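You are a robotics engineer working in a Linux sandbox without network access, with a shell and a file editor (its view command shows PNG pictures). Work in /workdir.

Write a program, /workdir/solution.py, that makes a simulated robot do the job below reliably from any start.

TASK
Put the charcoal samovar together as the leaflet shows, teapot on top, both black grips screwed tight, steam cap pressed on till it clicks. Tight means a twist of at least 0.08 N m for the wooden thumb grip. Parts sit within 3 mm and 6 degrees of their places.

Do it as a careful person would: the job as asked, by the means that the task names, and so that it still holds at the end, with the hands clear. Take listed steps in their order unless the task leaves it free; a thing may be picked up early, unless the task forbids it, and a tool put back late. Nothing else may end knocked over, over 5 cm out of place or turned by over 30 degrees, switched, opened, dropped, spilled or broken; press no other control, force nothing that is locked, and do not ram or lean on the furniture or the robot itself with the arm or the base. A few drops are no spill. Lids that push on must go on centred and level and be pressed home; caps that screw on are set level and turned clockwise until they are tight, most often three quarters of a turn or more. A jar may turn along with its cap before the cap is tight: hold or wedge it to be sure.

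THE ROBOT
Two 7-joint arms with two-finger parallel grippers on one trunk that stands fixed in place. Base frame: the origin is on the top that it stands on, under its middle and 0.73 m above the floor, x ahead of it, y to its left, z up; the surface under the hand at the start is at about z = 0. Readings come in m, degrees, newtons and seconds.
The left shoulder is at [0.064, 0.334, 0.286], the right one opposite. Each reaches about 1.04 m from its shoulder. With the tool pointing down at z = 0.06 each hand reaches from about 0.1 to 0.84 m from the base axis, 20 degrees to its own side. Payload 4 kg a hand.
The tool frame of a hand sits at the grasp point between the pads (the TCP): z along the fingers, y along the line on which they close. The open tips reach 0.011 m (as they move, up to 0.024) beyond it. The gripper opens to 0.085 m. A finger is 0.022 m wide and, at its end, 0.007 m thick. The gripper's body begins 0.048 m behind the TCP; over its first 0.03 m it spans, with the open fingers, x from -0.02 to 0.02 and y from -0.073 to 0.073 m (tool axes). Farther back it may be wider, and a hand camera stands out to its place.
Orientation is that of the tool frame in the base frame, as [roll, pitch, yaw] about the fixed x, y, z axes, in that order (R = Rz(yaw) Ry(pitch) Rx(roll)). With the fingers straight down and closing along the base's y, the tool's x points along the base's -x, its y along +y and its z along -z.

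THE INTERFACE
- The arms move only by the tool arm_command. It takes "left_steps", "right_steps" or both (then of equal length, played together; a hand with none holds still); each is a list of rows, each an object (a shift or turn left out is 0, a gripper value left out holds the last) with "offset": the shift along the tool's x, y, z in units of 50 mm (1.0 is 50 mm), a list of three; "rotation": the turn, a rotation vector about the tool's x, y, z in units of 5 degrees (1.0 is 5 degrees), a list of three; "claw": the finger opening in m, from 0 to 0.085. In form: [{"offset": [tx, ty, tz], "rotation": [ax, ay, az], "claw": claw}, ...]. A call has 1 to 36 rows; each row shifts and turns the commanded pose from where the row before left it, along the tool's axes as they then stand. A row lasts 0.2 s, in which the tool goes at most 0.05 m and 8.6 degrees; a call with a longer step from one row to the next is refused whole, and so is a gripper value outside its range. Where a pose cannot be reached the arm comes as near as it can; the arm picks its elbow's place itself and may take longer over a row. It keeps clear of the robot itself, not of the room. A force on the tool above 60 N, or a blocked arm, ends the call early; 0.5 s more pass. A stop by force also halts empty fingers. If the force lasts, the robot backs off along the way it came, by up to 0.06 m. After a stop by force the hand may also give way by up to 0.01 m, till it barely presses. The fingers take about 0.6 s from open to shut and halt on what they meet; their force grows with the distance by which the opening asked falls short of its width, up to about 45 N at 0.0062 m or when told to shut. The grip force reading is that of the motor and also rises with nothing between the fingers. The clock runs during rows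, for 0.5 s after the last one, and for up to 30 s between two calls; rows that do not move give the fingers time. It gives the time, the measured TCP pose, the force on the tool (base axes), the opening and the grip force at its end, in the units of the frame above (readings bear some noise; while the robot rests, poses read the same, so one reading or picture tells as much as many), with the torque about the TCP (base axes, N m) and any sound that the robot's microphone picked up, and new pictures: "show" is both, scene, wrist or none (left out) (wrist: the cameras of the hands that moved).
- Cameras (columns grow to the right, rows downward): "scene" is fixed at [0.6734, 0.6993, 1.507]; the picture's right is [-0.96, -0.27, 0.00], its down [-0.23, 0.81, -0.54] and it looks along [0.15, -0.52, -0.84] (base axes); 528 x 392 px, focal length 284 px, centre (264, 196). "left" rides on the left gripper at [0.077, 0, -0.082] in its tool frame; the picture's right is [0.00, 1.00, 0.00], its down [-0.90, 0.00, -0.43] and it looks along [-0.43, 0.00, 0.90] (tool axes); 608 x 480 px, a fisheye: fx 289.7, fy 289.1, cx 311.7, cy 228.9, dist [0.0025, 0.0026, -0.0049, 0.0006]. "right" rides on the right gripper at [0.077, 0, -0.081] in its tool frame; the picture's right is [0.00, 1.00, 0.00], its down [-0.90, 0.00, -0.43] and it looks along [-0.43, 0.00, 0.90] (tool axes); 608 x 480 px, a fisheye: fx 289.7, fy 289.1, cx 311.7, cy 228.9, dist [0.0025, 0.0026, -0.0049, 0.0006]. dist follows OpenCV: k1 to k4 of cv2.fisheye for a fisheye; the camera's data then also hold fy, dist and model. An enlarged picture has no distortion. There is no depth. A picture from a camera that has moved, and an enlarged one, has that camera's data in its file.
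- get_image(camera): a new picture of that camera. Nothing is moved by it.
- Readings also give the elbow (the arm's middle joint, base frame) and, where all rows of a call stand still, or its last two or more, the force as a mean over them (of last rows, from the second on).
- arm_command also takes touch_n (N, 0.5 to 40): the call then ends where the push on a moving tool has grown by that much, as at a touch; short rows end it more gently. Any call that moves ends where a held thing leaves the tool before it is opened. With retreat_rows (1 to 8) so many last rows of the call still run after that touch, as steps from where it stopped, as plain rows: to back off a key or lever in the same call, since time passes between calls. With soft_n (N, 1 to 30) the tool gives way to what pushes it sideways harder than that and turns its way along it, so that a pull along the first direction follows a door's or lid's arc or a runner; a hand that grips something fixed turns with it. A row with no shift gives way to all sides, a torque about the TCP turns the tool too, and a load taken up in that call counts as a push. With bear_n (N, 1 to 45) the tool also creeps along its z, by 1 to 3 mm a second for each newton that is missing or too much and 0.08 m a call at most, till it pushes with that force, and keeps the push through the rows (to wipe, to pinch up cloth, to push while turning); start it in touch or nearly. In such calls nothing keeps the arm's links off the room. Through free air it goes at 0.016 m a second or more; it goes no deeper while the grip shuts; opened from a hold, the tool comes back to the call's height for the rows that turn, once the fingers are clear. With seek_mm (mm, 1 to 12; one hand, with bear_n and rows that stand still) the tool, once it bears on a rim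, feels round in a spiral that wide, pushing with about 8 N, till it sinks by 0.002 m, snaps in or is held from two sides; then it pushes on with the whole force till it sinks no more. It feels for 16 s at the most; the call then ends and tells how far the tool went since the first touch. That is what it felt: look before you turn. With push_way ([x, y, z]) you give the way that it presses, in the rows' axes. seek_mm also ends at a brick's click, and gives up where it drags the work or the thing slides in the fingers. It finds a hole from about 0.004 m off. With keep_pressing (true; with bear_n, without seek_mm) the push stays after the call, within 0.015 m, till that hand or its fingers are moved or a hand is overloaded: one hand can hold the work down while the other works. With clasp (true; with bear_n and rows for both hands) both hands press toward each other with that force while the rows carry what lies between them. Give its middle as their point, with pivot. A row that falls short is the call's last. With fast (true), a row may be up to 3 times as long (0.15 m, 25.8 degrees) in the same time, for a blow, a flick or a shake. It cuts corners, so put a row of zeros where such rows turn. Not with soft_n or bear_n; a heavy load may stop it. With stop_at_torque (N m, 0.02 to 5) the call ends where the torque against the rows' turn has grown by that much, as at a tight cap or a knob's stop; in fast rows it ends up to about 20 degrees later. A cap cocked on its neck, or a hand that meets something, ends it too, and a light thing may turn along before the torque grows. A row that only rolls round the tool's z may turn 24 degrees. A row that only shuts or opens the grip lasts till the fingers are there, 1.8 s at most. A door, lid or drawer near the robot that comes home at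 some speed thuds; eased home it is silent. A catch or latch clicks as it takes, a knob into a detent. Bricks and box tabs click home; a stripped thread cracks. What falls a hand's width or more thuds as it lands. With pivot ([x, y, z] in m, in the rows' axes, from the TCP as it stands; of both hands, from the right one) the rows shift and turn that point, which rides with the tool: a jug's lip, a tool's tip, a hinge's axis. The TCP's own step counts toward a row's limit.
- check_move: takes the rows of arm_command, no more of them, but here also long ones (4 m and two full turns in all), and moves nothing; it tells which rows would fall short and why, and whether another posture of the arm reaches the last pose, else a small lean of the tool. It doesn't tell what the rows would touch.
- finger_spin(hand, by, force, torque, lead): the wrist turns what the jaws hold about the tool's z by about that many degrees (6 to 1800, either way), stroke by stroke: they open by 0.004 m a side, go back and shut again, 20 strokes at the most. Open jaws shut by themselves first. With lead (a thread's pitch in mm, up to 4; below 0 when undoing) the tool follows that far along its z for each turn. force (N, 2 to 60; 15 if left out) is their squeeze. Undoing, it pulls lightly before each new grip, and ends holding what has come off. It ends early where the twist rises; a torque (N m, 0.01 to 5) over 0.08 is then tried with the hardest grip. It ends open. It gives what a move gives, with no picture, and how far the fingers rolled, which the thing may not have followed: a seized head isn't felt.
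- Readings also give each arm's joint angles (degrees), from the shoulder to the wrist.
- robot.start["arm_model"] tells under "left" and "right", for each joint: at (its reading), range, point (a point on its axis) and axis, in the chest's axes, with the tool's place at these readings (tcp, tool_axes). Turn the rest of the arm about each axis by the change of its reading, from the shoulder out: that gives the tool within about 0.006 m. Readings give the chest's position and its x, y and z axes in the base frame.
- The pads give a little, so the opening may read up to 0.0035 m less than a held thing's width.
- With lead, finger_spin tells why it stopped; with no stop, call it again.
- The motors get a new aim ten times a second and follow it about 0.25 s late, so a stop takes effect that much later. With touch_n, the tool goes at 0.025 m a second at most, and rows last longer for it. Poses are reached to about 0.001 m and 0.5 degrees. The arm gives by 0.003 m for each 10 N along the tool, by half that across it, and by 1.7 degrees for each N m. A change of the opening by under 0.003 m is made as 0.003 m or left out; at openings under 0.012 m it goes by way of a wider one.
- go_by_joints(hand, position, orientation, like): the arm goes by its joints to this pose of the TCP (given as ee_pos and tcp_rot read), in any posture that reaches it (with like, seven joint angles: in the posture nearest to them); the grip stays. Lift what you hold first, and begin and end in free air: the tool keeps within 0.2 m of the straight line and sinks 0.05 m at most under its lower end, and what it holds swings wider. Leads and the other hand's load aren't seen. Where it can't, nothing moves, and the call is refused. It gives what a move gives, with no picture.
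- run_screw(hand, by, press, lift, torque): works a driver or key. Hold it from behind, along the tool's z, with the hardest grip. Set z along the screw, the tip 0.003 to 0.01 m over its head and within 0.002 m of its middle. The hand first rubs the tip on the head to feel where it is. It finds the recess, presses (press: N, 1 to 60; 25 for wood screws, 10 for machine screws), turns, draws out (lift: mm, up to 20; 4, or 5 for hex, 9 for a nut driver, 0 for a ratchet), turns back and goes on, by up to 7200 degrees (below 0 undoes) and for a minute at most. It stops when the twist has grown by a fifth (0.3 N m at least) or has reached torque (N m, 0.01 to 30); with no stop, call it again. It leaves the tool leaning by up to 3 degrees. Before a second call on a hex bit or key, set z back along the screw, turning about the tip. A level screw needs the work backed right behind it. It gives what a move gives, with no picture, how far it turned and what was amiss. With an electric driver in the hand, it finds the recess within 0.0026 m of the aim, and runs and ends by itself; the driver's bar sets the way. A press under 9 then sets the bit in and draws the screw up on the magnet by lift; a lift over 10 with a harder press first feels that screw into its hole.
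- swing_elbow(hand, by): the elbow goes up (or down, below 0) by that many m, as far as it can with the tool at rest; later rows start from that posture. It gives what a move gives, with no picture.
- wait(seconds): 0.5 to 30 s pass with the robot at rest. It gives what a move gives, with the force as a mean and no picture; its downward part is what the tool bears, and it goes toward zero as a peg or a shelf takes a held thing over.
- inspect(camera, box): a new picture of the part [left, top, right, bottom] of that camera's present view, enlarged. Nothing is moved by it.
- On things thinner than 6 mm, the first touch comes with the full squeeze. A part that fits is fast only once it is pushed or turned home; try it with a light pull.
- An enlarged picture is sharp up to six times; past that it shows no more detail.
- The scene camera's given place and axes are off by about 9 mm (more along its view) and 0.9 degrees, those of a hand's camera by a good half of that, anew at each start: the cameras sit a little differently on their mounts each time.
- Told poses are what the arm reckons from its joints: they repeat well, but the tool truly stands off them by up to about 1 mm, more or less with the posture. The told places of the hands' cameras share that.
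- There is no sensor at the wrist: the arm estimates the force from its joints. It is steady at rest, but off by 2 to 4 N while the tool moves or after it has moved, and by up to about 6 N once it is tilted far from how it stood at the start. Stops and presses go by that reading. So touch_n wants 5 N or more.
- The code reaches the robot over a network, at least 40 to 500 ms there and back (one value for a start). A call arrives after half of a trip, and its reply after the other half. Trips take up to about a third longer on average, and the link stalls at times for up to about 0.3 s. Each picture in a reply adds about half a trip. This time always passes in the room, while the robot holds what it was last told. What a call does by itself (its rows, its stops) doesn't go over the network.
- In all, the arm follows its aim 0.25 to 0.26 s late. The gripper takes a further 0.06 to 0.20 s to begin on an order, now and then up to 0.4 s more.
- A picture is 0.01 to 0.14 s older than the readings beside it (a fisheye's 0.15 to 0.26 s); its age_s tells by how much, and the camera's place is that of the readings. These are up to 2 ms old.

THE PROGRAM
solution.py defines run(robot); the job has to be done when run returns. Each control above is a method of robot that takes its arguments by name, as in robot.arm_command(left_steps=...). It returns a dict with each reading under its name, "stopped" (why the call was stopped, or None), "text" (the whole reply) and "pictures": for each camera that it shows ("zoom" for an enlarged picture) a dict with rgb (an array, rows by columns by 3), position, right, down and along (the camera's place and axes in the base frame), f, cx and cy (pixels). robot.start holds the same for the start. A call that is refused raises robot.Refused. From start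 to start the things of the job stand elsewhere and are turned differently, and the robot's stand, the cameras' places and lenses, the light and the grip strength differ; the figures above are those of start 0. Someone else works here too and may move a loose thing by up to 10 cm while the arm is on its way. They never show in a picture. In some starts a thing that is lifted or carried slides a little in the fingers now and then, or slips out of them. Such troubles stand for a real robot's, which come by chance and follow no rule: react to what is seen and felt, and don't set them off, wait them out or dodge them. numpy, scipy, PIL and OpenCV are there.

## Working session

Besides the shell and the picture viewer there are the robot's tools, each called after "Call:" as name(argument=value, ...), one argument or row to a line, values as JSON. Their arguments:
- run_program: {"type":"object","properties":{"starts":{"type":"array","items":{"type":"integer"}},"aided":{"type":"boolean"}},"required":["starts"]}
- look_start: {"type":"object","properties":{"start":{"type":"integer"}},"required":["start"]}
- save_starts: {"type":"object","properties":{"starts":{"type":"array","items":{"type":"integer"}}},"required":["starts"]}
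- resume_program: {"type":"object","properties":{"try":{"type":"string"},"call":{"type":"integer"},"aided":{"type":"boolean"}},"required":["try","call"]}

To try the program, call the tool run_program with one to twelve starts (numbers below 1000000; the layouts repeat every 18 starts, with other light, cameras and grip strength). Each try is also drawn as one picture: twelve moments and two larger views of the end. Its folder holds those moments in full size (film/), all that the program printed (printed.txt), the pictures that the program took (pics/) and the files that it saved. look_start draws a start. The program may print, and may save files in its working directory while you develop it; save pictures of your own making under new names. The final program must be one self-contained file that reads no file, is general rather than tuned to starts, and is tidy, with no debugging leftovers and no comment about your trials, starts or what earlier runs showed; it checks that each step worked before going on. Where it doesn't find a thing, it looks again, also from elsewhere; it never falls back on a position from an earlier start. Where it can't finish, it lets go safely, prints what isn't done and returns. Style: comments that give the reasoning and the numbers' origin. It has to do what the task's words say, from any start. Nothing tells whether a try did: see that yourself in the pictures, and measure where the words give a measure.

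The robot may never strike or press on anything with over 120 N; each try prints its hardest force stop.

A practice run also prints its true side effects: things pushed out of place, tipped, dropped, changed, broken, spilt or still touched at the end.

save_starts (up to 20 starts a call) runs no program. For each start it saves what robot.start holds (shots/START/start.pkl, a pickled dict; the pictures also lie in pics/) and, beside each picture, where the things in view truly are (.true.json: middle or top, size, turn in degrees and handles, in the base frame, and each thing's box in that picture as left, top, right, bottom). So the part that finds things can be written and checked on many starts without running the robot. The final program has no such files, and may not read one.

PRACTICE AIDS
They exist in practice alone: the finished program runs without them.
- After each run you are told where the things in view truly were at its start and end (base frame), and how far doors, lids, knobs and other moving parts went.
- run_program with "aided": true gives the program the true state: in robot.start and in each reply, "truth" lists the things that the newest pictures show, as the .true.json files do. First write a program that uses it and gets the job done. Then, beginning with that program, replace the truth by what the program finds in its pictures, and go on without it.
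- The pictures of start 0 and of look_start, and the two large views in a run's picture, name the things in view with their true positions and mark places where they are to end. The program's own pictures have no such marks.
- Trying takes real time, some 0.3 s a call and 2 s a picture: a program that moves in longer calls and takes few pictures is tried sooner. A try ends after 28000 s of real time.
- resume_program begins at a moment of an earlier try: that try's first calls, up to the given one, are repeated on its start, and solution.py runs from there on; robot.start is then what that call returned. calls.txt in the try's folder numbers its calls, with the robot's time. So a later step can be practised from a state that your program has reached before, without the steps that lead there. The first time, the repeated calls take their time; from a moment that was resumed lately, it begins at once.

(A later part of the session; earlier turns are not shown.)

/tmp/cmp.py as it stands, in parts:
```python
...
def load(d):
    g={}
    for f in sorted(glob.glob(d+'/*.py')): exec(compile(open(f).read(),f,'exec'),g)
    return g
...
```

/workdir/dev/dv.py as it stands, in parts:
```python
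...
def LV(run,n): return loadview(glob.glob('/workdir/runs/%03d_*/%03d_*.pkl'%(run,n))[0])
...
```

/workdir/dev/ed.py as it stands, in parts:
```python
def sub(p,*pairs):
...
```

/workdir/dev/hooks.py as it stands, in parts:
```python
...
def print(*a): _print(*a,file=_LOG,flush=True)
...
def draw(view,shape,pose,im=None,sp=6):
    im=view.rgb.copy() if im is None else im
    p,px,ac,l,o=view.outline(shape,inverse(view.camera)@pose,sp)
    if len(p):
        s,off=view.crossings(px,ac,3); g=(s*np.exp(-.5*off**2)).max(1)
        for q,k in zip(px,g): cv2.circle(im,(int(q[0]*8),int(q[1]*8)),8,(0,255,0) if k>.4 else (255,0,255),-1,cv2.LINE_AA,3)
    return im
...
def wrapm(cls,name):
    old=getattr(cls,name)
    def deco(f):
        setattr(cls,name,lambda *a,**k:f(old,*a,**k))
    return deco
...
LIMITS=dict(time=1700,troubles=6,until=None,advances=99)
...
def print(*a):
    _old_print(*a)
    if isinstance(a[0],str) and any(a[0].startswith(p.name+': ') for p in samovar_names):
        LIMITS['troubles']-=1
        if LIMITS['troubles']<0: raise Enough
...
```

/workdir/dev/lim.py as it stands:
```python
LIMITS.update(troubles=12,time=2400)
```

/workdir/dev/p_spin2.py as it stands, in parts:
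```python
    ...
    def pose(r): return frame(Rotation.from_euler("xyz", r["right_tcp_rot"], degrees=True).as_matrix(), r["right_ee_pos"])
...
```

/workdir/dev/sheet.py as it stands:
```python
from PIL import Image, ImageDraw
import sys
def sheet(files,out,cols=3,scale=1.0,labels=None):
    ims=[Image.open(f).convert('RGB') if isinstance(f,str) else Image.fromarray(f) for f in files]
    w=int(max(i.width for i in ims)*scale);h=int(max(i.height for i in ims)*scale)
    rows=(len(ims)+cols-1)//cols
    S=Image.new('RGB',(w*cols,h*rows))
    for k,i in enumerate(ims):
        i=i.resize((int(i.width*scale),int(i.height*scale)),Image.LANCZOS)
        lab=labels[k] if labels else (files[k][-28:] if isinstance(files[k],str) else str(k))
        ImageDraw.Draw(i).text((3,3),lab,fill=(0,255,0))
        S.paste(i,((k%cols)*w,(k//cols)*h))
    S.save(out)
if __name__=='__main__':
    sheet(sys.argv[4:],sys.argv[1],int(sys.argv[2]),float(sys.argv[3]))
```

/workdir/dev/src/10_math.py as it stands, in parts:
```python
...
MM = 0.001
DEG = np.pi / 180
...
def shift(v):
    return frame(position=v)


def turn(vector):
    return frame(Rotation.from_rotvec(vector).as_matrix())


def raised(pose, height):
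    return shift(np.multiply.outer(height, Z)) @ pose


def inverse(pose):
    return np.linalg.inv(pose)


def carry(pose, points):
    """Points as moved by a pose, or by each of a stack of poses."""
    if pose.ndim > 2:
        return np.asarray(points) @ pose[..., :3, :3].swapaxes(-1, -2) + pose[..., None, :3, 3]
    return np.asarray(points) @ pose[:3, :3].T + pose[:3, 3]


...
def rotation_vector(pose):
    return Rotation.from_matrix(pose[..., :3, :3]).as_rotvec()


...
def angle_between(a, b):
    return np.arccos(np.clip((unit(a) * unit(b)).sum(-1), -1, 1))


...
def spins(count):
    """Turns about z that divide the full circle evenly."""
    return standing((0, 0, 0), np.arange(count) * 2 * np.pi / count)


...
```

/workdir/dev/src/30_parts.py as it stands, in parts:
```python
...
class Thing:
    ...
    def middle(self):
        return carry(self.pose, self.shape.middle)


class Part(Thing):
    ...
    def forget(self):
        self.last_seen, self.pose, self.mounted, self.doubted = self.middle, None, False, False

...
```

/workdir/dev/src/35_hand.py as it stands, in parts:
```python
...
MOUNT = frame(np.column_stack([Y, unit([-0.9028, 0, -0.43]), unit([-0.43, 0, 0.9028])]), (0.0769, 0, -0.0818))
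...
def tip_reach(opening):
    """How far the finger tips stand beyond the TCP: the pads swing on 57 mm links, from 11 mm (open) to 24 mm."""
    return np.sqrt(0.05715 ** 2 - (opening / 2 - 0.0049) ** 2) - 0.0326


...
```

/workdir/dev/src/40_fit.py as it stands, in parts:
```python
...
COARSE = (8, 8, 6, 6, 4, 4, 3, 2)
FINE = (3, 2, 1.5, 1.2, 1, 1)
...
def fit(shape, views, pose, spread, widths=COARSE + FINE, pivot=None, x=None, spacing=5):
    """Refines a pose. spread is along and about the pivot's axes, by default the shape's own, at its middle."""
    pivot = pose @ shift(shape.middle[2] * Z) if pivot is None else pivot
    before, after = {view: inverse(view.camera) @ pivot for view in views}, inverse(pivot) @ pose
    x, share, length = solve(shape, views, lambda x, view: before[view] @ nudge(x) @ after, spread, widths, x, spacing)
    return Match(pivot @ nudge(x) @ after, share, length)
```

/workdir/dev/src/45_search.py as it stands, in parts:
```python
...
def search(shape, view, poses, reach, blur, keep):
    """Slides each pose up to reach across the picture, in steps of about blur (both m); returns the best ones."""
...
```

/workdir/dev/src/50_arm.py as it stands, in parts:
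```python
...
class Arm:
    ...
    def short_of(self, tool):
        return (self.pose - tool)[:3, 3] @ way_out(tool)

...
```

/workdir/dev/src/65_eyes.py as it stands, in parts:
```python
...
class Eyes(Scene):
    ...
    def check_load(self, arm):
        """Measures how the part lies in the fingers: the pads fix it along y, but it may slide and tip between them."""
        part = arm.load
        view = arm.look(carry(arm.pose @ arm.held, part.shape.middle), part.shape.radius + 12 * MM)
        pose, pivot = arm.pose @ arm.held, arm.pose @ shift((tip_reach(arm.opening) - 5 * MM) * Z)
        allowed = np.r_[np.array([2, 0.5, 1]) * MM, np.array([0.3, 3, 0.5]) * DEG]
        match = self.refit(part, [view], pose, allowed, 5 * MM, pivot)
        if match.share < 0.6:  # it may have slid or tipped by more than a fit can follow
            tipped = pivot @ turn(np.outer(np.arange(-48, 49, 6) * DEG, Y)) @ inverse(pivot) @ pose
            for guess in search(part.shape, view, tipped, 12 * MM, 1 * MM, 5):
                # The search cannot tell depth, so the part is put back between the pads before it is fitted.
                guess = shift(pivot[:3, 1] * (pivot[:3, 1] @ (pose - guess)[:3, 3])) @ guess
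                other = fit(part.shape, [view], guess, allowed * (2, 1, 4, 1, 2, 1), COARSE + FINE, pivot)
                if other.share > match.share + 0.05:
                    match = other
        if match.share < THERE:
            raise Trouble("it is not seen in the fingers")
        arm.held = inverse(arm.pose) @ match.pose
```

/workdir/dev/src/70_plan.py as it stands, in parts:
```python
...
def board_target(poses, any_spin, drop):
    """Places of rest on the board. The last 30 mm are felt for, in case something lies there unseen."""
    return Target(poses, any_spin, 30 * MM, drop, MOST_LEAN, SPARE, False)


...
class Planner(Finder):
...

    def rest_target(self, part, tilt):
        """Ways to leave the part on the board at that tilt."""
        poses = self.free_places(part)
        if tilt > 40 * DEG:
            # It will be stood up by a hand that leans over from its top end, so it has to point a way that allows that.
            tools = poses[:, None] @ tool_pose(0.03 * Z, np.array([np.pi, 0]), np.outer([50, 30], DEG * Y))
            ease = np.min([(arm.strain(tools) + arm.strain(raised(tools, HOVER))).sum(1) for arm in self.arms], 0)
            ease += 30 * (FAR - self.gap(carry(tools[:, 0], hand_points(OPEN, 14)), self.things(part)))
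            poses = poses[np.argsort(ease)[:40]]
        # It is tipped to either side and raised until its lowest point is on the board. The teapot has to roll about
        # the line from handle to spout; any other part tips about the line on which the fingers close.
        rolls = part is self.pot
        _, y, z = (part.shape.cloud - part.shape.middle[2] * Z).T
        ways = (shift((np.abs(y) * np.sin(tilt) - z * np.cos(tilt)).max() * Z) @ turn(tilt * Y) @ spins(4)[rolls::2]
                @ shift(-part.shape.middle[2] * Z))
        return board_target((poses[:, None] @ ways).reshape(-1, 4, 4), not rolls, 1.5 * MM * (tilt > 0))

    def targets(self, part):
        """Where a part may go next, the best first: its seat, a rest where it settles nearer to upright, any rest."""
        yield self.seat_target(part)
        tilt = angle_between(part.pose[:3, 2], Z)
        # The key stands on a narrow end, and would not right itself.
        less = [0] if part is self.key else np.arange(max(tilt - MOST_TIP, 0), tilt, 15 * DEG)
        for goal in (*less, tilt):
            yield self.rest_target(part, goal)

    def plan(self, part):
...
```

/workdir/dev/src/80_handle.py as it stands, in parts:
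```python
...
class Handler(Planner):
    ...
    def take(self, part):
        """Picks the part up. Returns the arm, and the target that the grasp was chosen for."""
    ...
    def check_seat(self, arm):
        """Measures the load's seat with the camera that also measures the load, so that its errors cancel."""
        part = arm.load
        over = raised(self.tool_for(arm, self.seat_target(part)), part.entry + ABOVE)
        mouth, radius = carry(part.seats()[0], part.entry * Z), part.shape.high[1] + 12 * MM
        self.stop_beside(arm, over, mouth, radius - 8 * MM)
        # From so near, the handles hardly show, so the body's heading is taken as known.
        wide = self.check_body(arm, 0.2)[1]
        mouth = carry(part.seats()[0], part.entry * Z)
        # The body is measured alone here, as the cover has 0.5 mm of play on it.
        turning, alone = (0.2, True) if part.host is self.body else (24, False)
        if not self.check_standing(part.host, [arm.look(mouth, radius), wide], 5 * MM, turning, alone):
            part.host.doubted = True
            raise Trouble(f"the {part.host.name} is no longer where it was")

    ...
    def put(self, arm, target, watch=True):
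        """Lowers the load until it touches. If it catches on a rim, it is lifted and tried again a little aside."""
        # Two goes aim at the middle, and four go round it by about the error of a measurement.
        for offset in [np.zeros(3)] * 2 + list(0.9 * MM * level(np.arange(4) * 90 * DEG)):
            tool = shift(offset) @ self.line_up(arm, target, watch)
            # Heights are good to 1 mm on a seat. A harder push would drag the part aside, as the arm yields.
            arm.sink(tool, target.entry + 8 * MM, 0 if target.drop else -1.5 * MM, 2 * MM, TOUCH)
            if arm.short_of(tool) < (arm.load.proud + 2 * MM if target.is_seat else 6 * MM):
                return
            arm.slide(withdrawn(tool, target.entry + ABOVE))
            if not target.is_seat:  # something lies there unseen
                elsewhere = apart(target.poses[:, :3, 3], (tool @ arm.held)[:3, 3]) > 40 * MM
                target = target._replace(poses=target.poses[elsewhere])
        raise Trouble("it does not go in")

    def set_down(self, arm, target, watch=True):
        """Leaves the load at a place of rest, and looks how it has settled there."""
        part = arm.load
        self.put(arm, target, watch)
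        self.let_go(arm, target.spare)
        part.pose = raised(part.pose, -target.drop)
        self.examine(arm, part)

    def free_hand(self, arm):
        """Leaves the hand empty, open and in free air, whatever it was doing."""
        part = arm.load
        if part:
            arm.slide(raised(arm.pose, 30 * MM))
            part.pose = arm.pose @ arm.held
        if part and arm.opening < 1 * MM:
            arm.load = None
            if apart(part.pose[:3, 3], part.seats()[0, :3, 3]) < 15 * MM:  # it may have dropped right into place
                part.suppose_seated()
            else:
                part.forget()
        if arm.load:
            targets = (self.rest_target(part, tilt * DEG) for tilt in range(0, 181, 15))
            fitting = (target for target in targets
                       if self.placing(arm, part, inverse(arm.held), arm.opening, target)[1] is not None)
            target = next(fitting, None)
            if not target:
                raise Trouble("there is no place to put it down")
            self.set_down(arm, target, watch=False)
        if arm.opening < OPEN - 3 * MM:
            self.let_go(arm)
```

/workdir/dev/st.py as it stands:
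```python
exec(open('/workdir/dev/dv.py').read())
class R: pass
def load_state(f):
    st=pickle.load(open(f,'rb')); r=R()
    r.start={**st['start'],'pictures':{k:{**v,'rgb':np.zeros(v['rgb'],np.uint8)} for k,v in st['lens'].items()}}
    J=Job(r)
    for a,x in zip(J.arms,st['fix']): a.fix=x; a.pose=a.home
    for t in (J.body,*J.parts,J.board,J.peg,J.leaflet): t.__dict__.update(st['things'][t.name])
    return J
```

View /tmp/a.png

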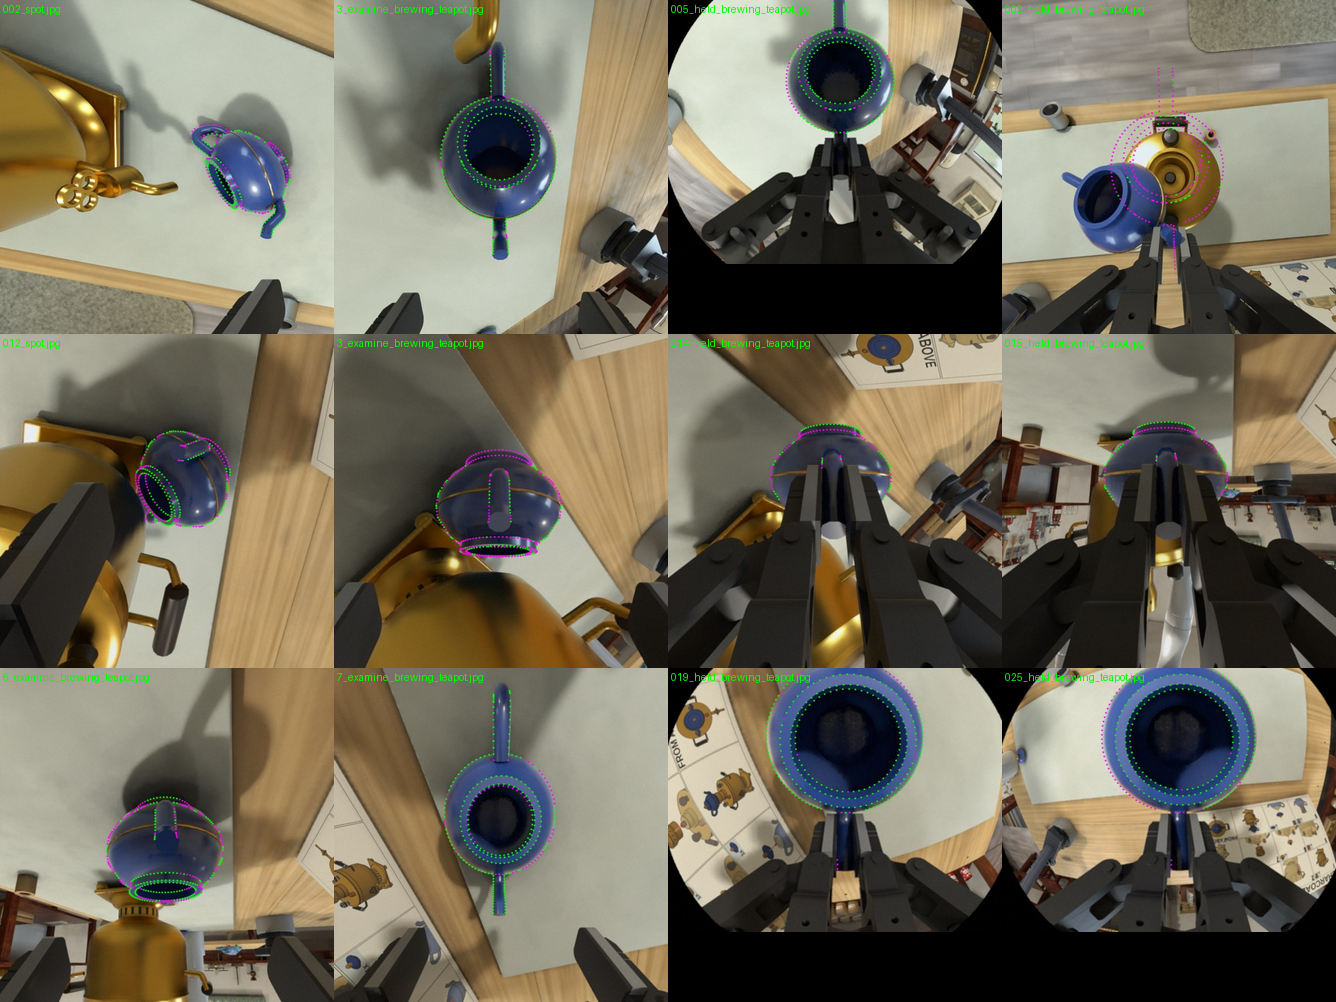

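```bash
cd /workdir/runs/059_start760; ls pics | head -40; sed -n 415,452p calls.txt | tr '\n' ';'; python ../../dev/sheet.py /tmp/a.png 3 0.7 004*.jpg 006*.jpg 007*.jpg 008*.jpg film/0[2-5]*
```

```text
467_zoom.json
467_zoom.png
470_left.json
470_left.png
471_zoom.json
471_zoom.png
474_zoom.json
474_zoom.png
480_zoom.json
480_zoom.png
481_left.json
481_left.png
484_zoom.json
484_zoom.png
485_zoom.json
485_zoom.png
488_zoom.json
488_zoom.png
506_zoom.json
506_zoom.png
511_right.json
511_right.png
512_zoom.json
512_zoom.png
515_zoom.json
515_zoom.png
522_zoom.json
522_zoom.png
526_zoom.json
526_zoom.png
531_zoom.json
531_zoom.png
534_zoom.json
534_zoom.png
539_zoom.json
539_zoom.png
540_right.json
540_right.png
543_zoom.json
543_zoom.png
415 906.9 s check_move;416 909.9 s arm_command;417 910.0 s get_image;418 910.3 s inspect;419 914.1 s check_move;420 917.5 s arm_command;421 917.6 s inspect;422 922.7 s arm_command;423 926.6 s arm_command;424 927.8 s arm_command;425 928.0 s check_move;426 929.9 s arm_command;427 930.0 s inspect;428 930.1 s get_image;429 930.6 s check_move;430 935.0 s arm_command;431 935.0 s inspect;432 935.6 s inspect;433 936.2 s check_move;434 938.3 s arm_command;435 938.4 s inspect;436 940.9 s arm_command;437 942.9 s check_move;438 946.1 s arm_command;439 947.3 s swing_elbow;440 948.9 s arm_command;441 950.2 s swing_elbow;442 952.8 s arm_command;443 954.3 s arm_command;444 962.6 s check_move;445 967.0 s arm_command;446 968.8 s arm_command;447 969.8 s arm_command;448 971.7 s arm_command;449 973.1 s arm_command;450 973.5 s check_move;451 976.2 s arm_command;452 976.4 s inspect;
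```

View /tmp/a.png

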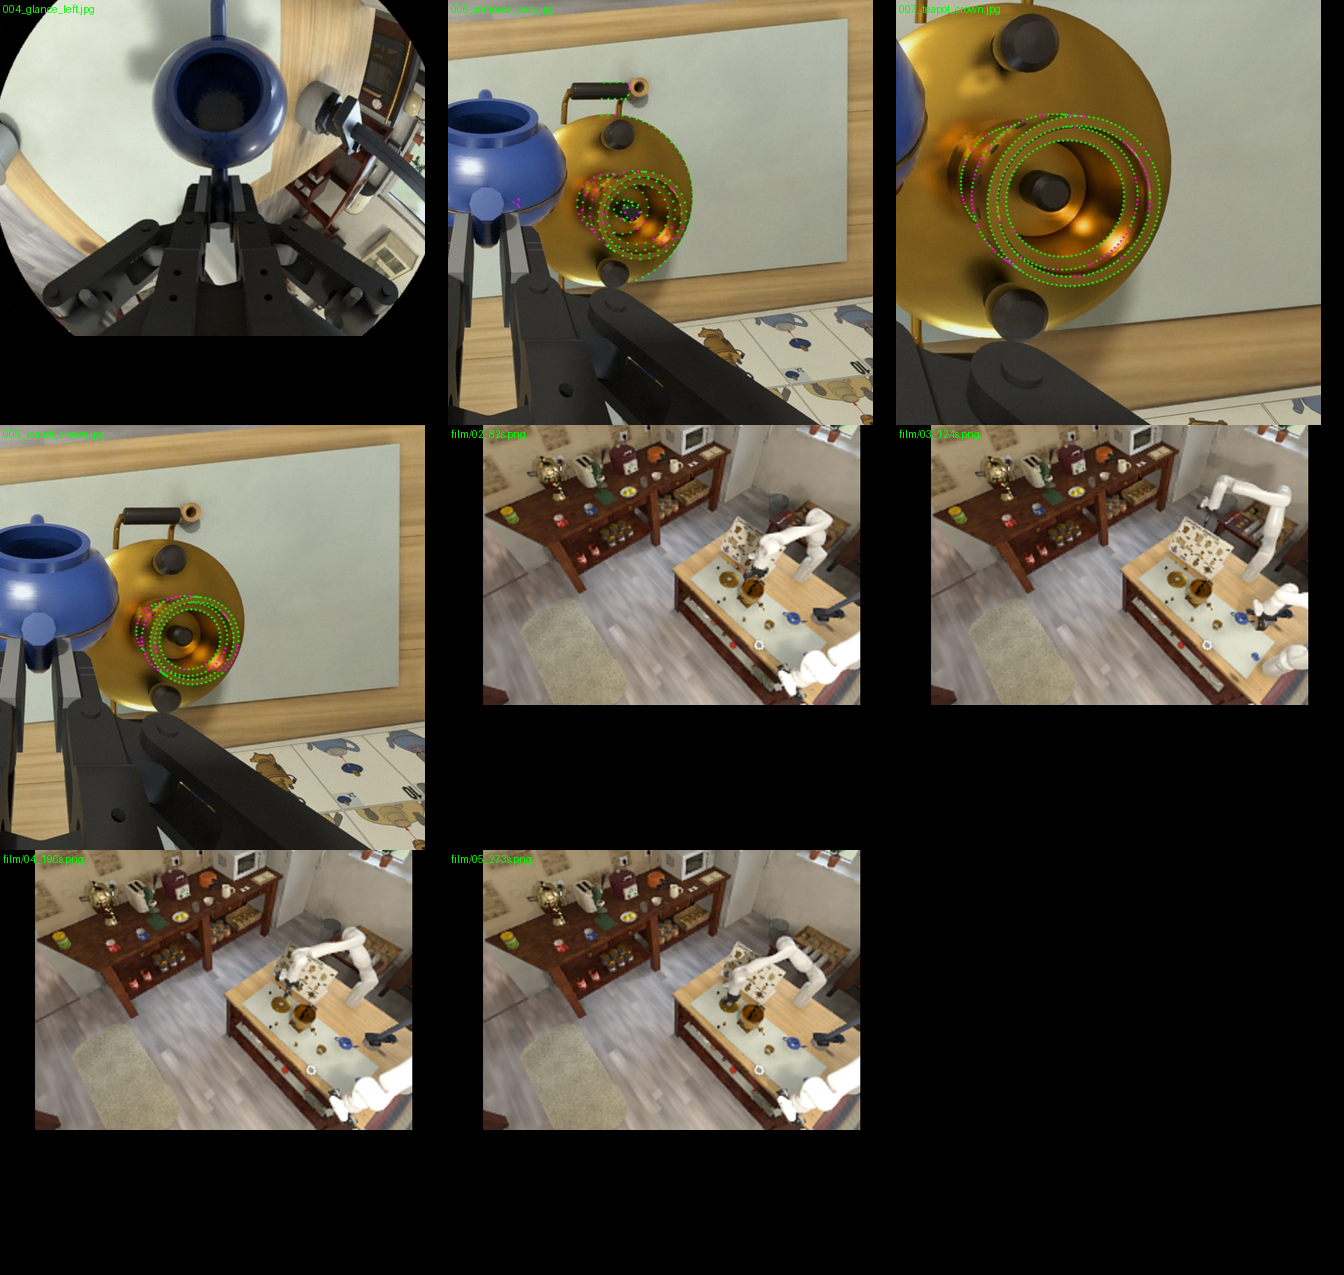

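```bash
cd /workdir; grep -B1 -h "LOAD MOVED" runs/03[4-9]_*/log.txt runs/04*/log.txt runs/05*/log.txt | grep -v "^--" | grep held_ | cut -c1-130; export OMP_NUM_THREADS=1; cat > dev/t37.py <<'EOF'
exec(open('/workdir/dev/st.py').read())
J=load_state('viz/state_760_414.pkl')
v=LV(59,6); P=dict(v.d['held'])['brewing teapot']; tool=v.told@inverse(MOUNT); pivot=tool@shift((tip_reach(.0108)-5*MM)*Z)
tipped = pivot @ turn(np.outer(np.arange(-90, 91, 6) * DEG, Y)) @ inverse(pivot) @ P
allowed = np.r_[np.array([2, 0.5, 1]) * MM, np.array([0.3, 3, 0.5]) * DEG]
R_=[]
for g in search(J.pot.shape,v,tipped,12*MM,1*MM,5):
    g = shift(pivot[:3, 1] * (pivot[:3, 1] @ (P - g)[:3, 3])) @ g
    m=fit(J.pot.shape,[v],g,allowed*(2,1,4,1,2,1),COARSE+FINE,pivot); d=inverse(pivot)@m.pose@inverse(P)@pivot
    print('%.2f %.0f'%(m.share,m.length),d[:3,3]*1e3,rotation_vector(d)/DEG); R_.append(m)
m=max(R_,key=lambda m:m.share); cv2.imwrite('/tmp/a.png',draw(v,J.pot.shape,m.pose)[...,::-1]); print(carry(m.pose,J.pot.shape.cloud)[:,2].min(),carry(P,J.pot.shape.cloud)[:,2].min())
EOF
python dev/t37.py
```

```text
  072_held_steam_cap sh 0.77 len 794 d [-1.1  0.5  2.7] [ 0.   0.4 -0.1] TRUE [-2. -3. -1.] tilt 179/180
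  081_held_steam_cap sh 0.88 len 411 d [-2.1 -0.5  2.9] [-0.  -1.   0.1] TRUE [-0. -1. -3.] tilt 90/90
  124_held_brewing_teapot sh 0.71 len 1747 d [0.2 0.1 0.2] [-0.5 -3.9 -0.1] TRUE [-1. -1. -0.] tilt 4/4 dyaw 0
  131_held_brewing_teapot sh 0.43 len 1033 d [-2.5  0.1 -2.6] [ 0.  -2.8  0.1] TRUE [ 0. -1. -1.] tilt 3/0 dyaw 1
  145_held_brewing_teapot sh 0.46 len 1123 d [-2.2  0.1 -2.1] [-0.3 -2.5  0.3] TRUE [-0. -1. -0.] tilt 10/12 dyaw -0
  159_held_brewing_teapot sh 0.47 len 1121 d [-2.5  0.3 -2.4] [-0.1 -2.6  0.4] TRUE [ 1. -0. -0.] tilt 8/11 dyaw 0
  104_held_left_thumb_grip sh 0.19 len 271 d [-1.4  0.2  1.5] [-0. -0. -0.] TRUE [-2.  2. -2.] tilt 1/18
  132_held_brewing_teapot sh 0.23 len 475 d [-1.9 -1.2  3.2] [ 0.7 -4.  -0.1] TRUE [2. 1. 2.] tilt 4/9 dyaw -1
  046_held_ring_cover sh 0.69 len 1245 d [-0.2  0.   3.4] [-0.1  0.1 -0.7] TRUE [ 0. -1. -0.] tilt 0/0 dyaw -3
  149_held_brewing_teapot sh 0.77 len 1578 d [-0.5  0.1 -0.2] [-0.1 -4.3 -0.4] TRUE [ 0. -1. -0.] tilt 4/5 dyaw -0
  092_held_left_thumb_grip sh 0.67 len 872 d [-1.6  0.4  0.8] [-0.1 -1.6  0.1] TRUE [-1. -0. -2.] tilt 90/90
  108_held_teapot_crown sh 0.76 len 1931 d [ 1.7 -0.7 -0.9] [ 0.3  0.  -0.5] TRUE [1. 1. 0.] tilt 1/0
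  092_held_brewing_teapot sh 0.81 len 2031 d [-0.2  0.  -0.6] [-0.3 -2.9  0.2] TRUE [ 1.  0. -0.] tilt 3/3 dyaw 0
  041_held_tap_key sh 0.71 len 640 d [0.  0.1 4.2] [ 0.1 -0.4  0.1] TRUE [ 0. -0.  1.] tilt 1/0 dyaw -180
  141_held_teapot_cover sh 0.83 len 1236 d [-0.   0.   2.3] [-1.  0.  0.] TRUE [ 0. -1.  1.] tilt 1/1
  129_held_brewing_teapot sh 0.74 len 1531 d [-0.4 -0.1 -0.3] [ 0.1 -2.4 -0.1] TRUE [-0. -1. -0.] tilt 2/2 dyaw -0
  095_held_steam_cap sh 0.68 len 730 d [ 0.3  0.6 -0.5] [-0.  -5.2 -0.1] TRUE [ 0. -1.  1.] tilt 149/151
  051_held_ring_cover sh 0.71 len 1181 d [-0.7  0.   2.5] [-0.1  0.3  0.5] TRUE [-0.  0.  0.] tilt 0/0 dyaw -0
  122_held_brewing_teapot sh 0.76 len 1859 d [ 0.1 -0.4 -0.4] [ 0.4 -3.4  0.1] TRUE [-1.  0. -0.] tilt 4/4 dyaw 0
  077_held_left_thumb_grip sh 0.76 len 1009 d [0.7 0.6 1.6] [-0.3  1.4 -0.2] TRUE [-0.  1.  0.] tilt 1/0
  014_held_brewing_teapot sh 0.43 len 220 d [-0.4 -0.1  3.1] [ 0.  -2.1 -0.3] TRUE [-0. -1.  0.] tilt 46/47 dyaw -1
  025_held_brewing_teapot sh 0.77 len 1882 d [-0.2 -0.  -0.7] [-0.1 -2.2 -0. ] TRUE [-1. -3.  0.] tilt 2/1 dyaw 0
0.81 831 [1.0145 0.2925 1.7526] [ -0.2103 -60.7131  -0.1608]
0.81 833 [1.0242 0.0659 1.7285] [ -0.3944 -60.7183  -0.0222]
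0.81 826 [1.0052 0.3155 1.7681] [ -0.2029 -60.7049  -0.1793]
0.30 276 [2.847  0.8529 7.5283] [ -0.2317 -69.3015  -0.685 ]
0.30 276 [2.9237 0.8227 7.411 ] [  0.0424 -69.3771  -0.6303]
0.20925101333454915 0.2884538824812088
```

```bash
cd /workdir && export OMP_NUM_THREADS=1 && cat > /tmp/e.py <<'EOF'
exec(open('dev/ed.py').read())
sub('65_eyes.py',('np.arange(-48, 49, 6) * DEG','np.arange(-90, 91, 6) * DEG'))
sub('70_plan.py',
('''    def rest_target(self, part, tilt):
        """Ways to leave the part on the board at that tilt."""
''','''    def rest_target(self, part, tilt, rolled):
        """Ways to leave the part on the board, tilted to either side about its own y, or if rolled, about its x."""
'''),
(('''        # It is tipped to either side and raised until''','''    def targets('''),
'''        ways = turn(tilt * Y) @ spins(4)[rolled::2] @ shift(-part.shape.middle[2] * Z)
        ways = raised(ways, -carry(ways, part.shape.cloud)[..., 2].min(1))
        return board_target((poses[:, None] @ ways).reshape(-1, 4, 4), part.round, 1.5 * MM * (tilt > 0))

'''),
('''            yield self.rest_target(part, goal)
''','''            yield self.rest_target(part, goal, rolled=not part.round)  # bow, handle and spout stick out along x
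'''))
sub('80_handle.py',
('''        # From so near, the handles hardly show''','''        if part.large:  # if it has tipped in the fingers, it hangs low enough to strike the samovar
            self.check_load(arm)
        # From so near, the handles hardly show'''),
('''            if arm.short_of(tool) < (arm.load.proud + 2 * MM if target.is_seat else 6 * MM):
                return
''','''            # A load that is not watched may hang otherwise than is thought, so it is left wherever it touches.
            if arm.short_of(tool) < (arm.load.proud + 2 * MM if target.is_seat else 6 * MM) or not watch:
                return
'''),
('''            targets = (self.rest_target(part, tilt * DEG) for tilt in range(0, 181, 15))
''','''            targets = (self.rest_target(part, tilt * DEG, rolled) for tilt in range(0, 181, 15) for rolled in (0, 1))
'''))
EOF
python /tmp/e.py && cat > dev/e41.py <<'EOF'
# lays the teapot down at given tilts by the program's own means, then lets the normal code recover it
TILTS=[[47,90],[47,120,180]]
@wrapm(Job,'bring')
def _(old,self,part):
    if part is self.pot and TILTS and part.pose is not None and angle_between(part.pose[:3,2],Z)<10*DEG and not getattr(self,'laying',0):
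        self.laying=1
        try:
            for tilt in TILTS.pop(0):
                print('== LAY',tilt)
                self.targets=lambda part,tilt=tilt:(self.rest_target(part,t*DEG,True) for t in (tilt,tilt-10,tilt+10))
                arm,target=self.take(part); self.set_down(arm,target)
        finally:
            del self.targets; self.laying=0
        print('== LAID'); part.forget(); return
    old(self,part)
LIMITS.update(until='leaf infuser',time=4000)
EOF
sh dev/resume.sh runs/044_start115/state_455_brewing_teapot.pkl dev/truthscene.py dev/hooks.py dev/lim.py dev/e41.py
```

```text
2372 lines
```

Call:
resume_program(
  try="044_start115",
  call=455,
  aided=true,
)

```text
start 115: the program ran to its end; ended at 1409 s after 223 calls; force stops 0; side effects: none; picture: runs/060_start115/film.png
truly, at the start (base frame, m): charcoal samovar middle [0.488, -0.152, 0.112], turned -141.0 degrees; tap key middle [0.658, -0.022, 0.042], turned -120.0 degrees; ring cover middle [0.636, -0.306, 0.025], turned 133.0 degrees; chimney damper middle [0.674, -0.468, 0.025], turned 66.0 degrees; teapot crown middle [0.235, 0.14, 0.035], turned -166.0 degrees; brewing teapot middle [0.315, -0.023, 0.045], turned 155.0 degrees; leaf infuser middle [0.44, 0.216, 0.031], turned -135.0 degrees; teapot cover middle [0.548, 0.053, 0.027], turned 76.0 degrees; wooden thumb grip middle [0.803, -0.21, 0.025], turned 106.0 degrees; wooden thumb grip middle [0.866, -0.277, 0.025], turned 174.0 degrees; steam cap middle [0.723, -0.101, 0.021], turned -95.0 degrees; samovar leaflet middle [0.447, -0.474, 0.133], turned 130.0 degrees; samovar board middle [0.515, -0.097, 0.018], turned 133.0 degrees
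truly, at the end (base frame, m): charcoal samovar middle [0.488, -0.152, 0.112], turned -141.0 degrees; tap key middle [0.444, -0.098, 0.12], turned -141.0 degrees; ring cover middle [0.507, -0.176, 0.184], turned -142.0 degrees; teapot crown middle [0.508, -0.176, 0.22], turned -172.0 degrees; brewing teapot middle [0.509, -0.175, 0.27], turned -141.0 degrees; leaf infuser middle [0.44, 0.216, 0.031], turned -135.0 degrees; teapot cover middle [0.548, 0.053, 0.027], turned 76.0 degrees; wooden thumb grip middle [0.463, -0.211, 0.196], turned 129.0 degrees; wooden thumb grip middle [0.55, -0.142, 0.196], turned 178.0 degrees; steam cap middle [0.472, -0.133, 0.192], turned -87.0 degrees; samovar board middle [0.515, -0.097, 0.018], turned 133.0 degrees
['  MISFIT brewing teapot aside 1.9 up 0.1 ang 0.1 due 1.9', 'END t1409 cpu 115']
```

```bash
cd /workdir && cat runs/060_start115/log.txt | grep -v "elbow\|samovar_body\|crown sh" | cut -c1-170; cd runs/060_start115; python ../../dev/sheet.py /tmp/a.png 6 0.4 $(ls *examine*.jpg *held*.jpg *spot.jpg | sort | head -36)
```

```text
t991 call 455 ADVANCE brewing teapot
== LAY 47
t991 cpu 6 PLAN brewing teapot right cost 2.90 w 10 lean 0 tip [-60.   0.  19.] REST
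  001_examine_brewing_teapot anew 0.74 1387 d [ 0.7  0.8 -0. ] [ 0.  -0.  -0.2] TRUE [-1.  0. -0.] tilt 0/0 dyaw -0
  sink False [ 0.6  0.4 -0.2] F [0.5, 0.7, 1.9] op 23.5
  003_held_brewing_teapot sh 0.71 len 1414 d [-0.7  0.2  0.3] [0.4 0.  0.3] TRUE [-1. -0. -1.] tilt 1/0 dyaw -0
  005_held_brewing_teapot sh 0.70 len 1389 d [ 0.1 -0.1  0.2] [ 0.3  0.1 -0.1] TRUE [-2. -0.  0.] tilt 48/47 dyaw -0
  sink False [ 0.8  1.4 -0.1] F [-0.6, 1.3, -2.3] op 10.0
  006_examine_brewing_teapot anew 0.73 867 d [-22.9   3.5  -3.7] [ -7.5 -19.7  21.4] TRUE [-1. -0.  1.] tilt 47/47 dyaw 1
== LAY 90
t1031 cpu 16 PLAN brewing teapot left cost 6.24 w 64 lean 47 tip [14.  4. 32.] REST
  007_examine_brewing_teapot anew 0.52 352 d [ 0.3 -0.7  0.5] [-1.  -0.4 -0.9] TRUE [-1.  0.  1.] tilt 46/47 dyaw -0
  sink False [ 0.5 -0.8 -0.3] F [1.4, -1.2, 0.6] op 78.5
  009_held_brewing_teapot sh 0.59 len 579 d [ 0.1 -0.   0.1] [ 0.1 -0.4  0.3] TRUE [-1.  1.  1.] tilt 47/47 dyaw -0
  011_held_brewing_teapot sh 0.62 len 595 d [ 0.  -0.   1.5] [ 0.3 -3.4 -0.9] TRUE [-1.  1.  0.] tilt 90/90 dyaw -0
  LOAD MOVED [-0.5 -2.3  0.3] [0.1 1.  3.4]  TRUE [-1.  1.  0.] tilt 90/90 dyaw -0
  sink False [ 0.4  0.7 -0.1] F [1.0, 0.4, -1.4] op 64.0
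  012_examine_brewing_teapot anew 0.59 481 d [-23.5   0.2   3.8] [ 5.6  2.1 32.7] TRUE [-1.  0.  1.] tilt 95/95 dyaw 0
== LAID
t1083 call 498 ADVANCE brewing teapot
  t1090 014_spot FOUND ing teapot 0.57 378 TRUE [-1.  0.  1.] tilt 95/95 dyaw 0
  MISFIT brewing teapot aside 211.7 up -178.9 ang 95.1 due 211.4
t1090 cpu 34 PLAN brewing teapot right cost 9.12 w 10 lean 65 tip [54.  0. 35.] REST
  unwind right
  NO REACH right [0.24 0.01 0.13] [ 0.59  1.49  1.8  -0.62]
t1103 cpu 35 PLAN brewing teapot right cost 10.75 w 10 lean 69 tip [50.  0. 39.] REST
  unwind right
  NO REACH right [0.25 0.02 0.12] [0.63 1.42 1.97 2.49]
t1108 cpu 38 PLAN brewing teapot right cost 7.04 w 64 lean 14 tip [14.  4. 32.] REST
  015_examine_brewing_teapot anew 0.56 381 d [ 0.8 -0.7 -1.2] [ 0.  -0.6  0.2] TRUE [-2. -0.  1.] tilt 95/95 dyaw -0
  sink False [-0.4  0.  -0.6] F [1.3, -1.1, 1.6] op 78.0
  016_held_brewing_teapot sh 0.52 len 413 d [-1.5  0.6  1.5] [-0.5 -0.5 -0.6] TRUE [-1.  0. -0.] tilt 95/95 dyaw 0
  LOAD MOVED [-2.4 -0.9  0.8] [-0.2  0.7 -0.5]  TRUE [-1.  0. -0.] tilt 95/95 dyaw 0
  017_held_brewing_teapot sh 0.44 len 338 d [-0.   0.  -0.2] [-0.3  0.3 -0.3] TRUE [-0.  1.  1.] tilt 35/35 dyaw 0
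  sink False [ 0.2  0.6 -0.3] F [0.9, 0.8, 1.7] op 64.0
  018_examine_brewing_teapot anew 0.40 128 GONE
brewing teapot: it is no longer where it was
t1161 call 549 ADVANCE brewing teapot
  t1169 021_spot FOUND ing teapot 0.71 866 TRUE [-1.  1.  1.] tilt 46/46 dyaw 0
  MISFIT brewing teapot aside 458.8 up -207.9 ang 45.9 due 458.2
t1169 cpu 54 PLAN brewing teapot left cost 3.95 w 10 lean 41 tip [57.  0. 31.] REST
  022_examine_brewing_teapot anew 0.81 1589 d [-0.2 -0.1  0.2] [-0.4 -0.4 -0. ] TRUE [-1.  1.  1.] tilt 46/46 dyaw 0
  sink False [-0.3 -0.  -0.1] F [-0.4, 1.8, 0.4] op 24.0
  024_held_brewing_teapot sh 0.73 len 1546 d [ 0.5 -0.   0.3] [-0.4 -0.2 -0.3] TRUE [-2. -1.  1.] tilt 46/46 dyaw 0
  026_held_brewing_teapot sh 0.62 len 1304 d [0.7 0.2 3.4] [-0.1  3.5 -0.2] TRUE [1. 1. 0.] tilt 3/0 dyaw -0
  LOAD MOVED [-3.4  0.1  0.3] [0.2 3.5 0.2]  TRUE [1. 1. 0.] tilt 3/0 dyaw -0
  sink True [ 0.5 -0.   1.8] F [0.9, 0.6, -1.1] op 10.7
  027_examine_brewing_teapot anew 0.69 917 d [ 4.1  0.6 -2. ] [-0.1 -0.2  0. ] TRUE [-1. -0. -0.] tilt 0/0 dyaw 0
t1205 call 574 ADVANCE brewing teapot
== LAY 47
t1205 cpu 63 PLAN brewing teapot left cost 3.10 w 10 lean 0 tip [-60.   0.  19.] REST
  028_examine_brewing_teapot anew 0.74 1098 d [-0.5  0.3 -0. ] [ 0. -0. -0.] TRUE [-1. -0. -0.] tilt 0/0 dyaw 0
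  sink False [ 0.1 -0.2 -0.3] F [0.6, -0.3, 0.5] op 23.5
  030_held_brewing_teapot sh 0.67 len 1506 d [-0.1 -0.  -0.7] [ 0.  -0.3  0.1] TRUE [-1.  0. -0.] tilt 0/0 dyaw -0
  032_held_brewing_teapot sh 0.82 len 1847 d [0.2 0.2 0.2] [-0.3  0.2 -0.1] TRUE [ 0. -0.  0.] tilt 48/47 dyaw -0
  sink False [ 0.1 -0.8  0.2] F [2.2, -2.8, -3.7] op 10.0
  033_examine_brewing_teapot anew 0.80 1298 d [6.  0.9 0.6] [0.  5.7 6.1] TRUE [ 1. -2.  1.] tilt 47/48 dyaw 0
== LAY 120
t1251 cpu 73 PLAN brewing teapot right cost 6.36 w 64 lean 43 tip [17. -6. 32.] REST
  034_examine_brewing_teapot anew 0.62 619 d [ 0.2 -1.4 -1.5] [-0.3  0.2 -0.1] TRUE [-1. -1.  1.] tilt 48/48 dyaw -0
  sink False [-0.   0.3  0.2] F [-1.7, 2.5, 1.6] op 78.5
  035_held_brewing_teapot sh 0.57 len 571 d [0.1 1.5 3.6] [-0.  -2.6 -0. ] TRUE [-1. -2. -1.] tilt 48/48 dyaw 1
  LOAD MOVED [1.  4.2 1.5] [ 0.  -0.  -2.6]  TRUE [-1. -2. -1.] tilt 48/48 dyaw 1
  036_held_brewing_teapot sh 0.62 len 759 d [ 0.3 -0.3 -0.6] [-0.  -1.2  0.1] TRUE [-2. -1.  0.] tilt 120/120 dyaw 0
  sink False [ 0.5  0.2 -0.2] F [0.0, -0.2, -1.5] op 64.0
  037_examine_brewing_teapot anew 0.35 44 GONE
brewing teapot: it is no longer where it was
t1311 call 623 ADVANCE brewing teapot
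  t1315 040_spot FOUND ing teapot 0.61 502 TRUE [-1. -1. -0.] tilt 130/129 dyaw -0
  MISFIT brewing teapot aside 444.6 up -164.3 ang 129.6 due 444.0
t1315 cpu 89 PLAN brewing teapot right cost 6.49 w 64 lean 43 tip [ -1. -12.  32.] REST
  041_examine_brewing_teapot anew 0.59 590 d [0.1 0.4 0. ] [ 2.2 -0.2 -1. ] TRUE [-1. -1. -0.] tilt 128/129 dyaw 1
  sink False [0.4 0.3 0.5] F [1.3, -1.5, 0.5] op 78.5
  042_held_brewing_teapot sh 0.58 len 705 d [ 0.  -0.1  0.1] [-0.   0.7 -0.1] TRUE [-2. -1.  0.] tilt 128/128 dyaw 0
  043_held_brewing_teapot sh 0.56 len 693 d [-0.1  0.   0. ] [-0.2  0.1  0. ] TRUE [-2. -2.  0.] tilt 54/55 dyaw -0
  sink False [ 0.5  1.1 -0.4] F [-0.7, 2.1, -1.4] op 64.0
  044_examine_brewing_teapot anew 0.35 28 GONE
brewing teapot: it is no longer where it was
t1360 call 647 ADVANCE brewing teapot
  t1364 047_spot FOUND ing teapot 0.68 757 TRUE [-1. -1.  1.] tilt 47/47 dyaw -0
  MISFIT brewing teapot aside 374.2 up -207.6 ang 46.5 due 373.7
t1364 cpu 104 PLAN brewing teapot right cost 3.76 w 10 lean 36 tip [56.  0. 31.] seat
  048_examine_brewing_teapot anew 0.77 1425 d [ 0.4 -0.1  0.5] [-0.3 -0.7 -0.3] TRUE [-1. -1.  2.] tilt 47/47 dyaw 0
  sink False [ 1.   0.5 -0. ] F [1.8, -0.7, 1.2] op 24.8
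  049_held_brewing_teapot sh 0.72 len 1217 d [ 0.3 -0.3  1.1] [ 0.7 -0.6  0.3] TRUE [-2.  0.  0.] tilt 48/47 dyaw 1
  050_held_brewing_teapot sh 0.74 len 1577 d [ 0.  -0.  -0.1] [-0.4  0.1  0. ] TRUE [-2. -0. -0.] tilt 1/2 dyaw -0
  054_held_brewing_teapot sh 0.71 len 1522 d [-0.  -0.2  0.1] [ 0.3 -0.1  0.2] TRUE [-2. -1. -1.] tilt 0/1 dyaw 0
  sink False [ 0.6  0.3 -0. ] F [-0.4, 1.7, 3.5] op 10.7
  055_brewing_teapot sh 0.74 len 3147 d [-1.   1.1 -0.1] [ 0.5 -0.1 -0.1] TRUE [-1. -1.  0.] tilt 0/0 dyaw -0
  MISFIT brewing teapot aside 2.5 up 0.3 ang 0.5 due 2.5
  057_brewing_teapot sh 0.73 len 3195 d [-0.6  1.  -0.3] [ 0.1 -0.4 -0.3] TRUE [-1. -1. -0.] tilt 0/0 dyaw -0
  MISFIT brewing teapot aside 1.9 up 0.1 ang 0.1 due 1.9
END t1409 cpu 115
```

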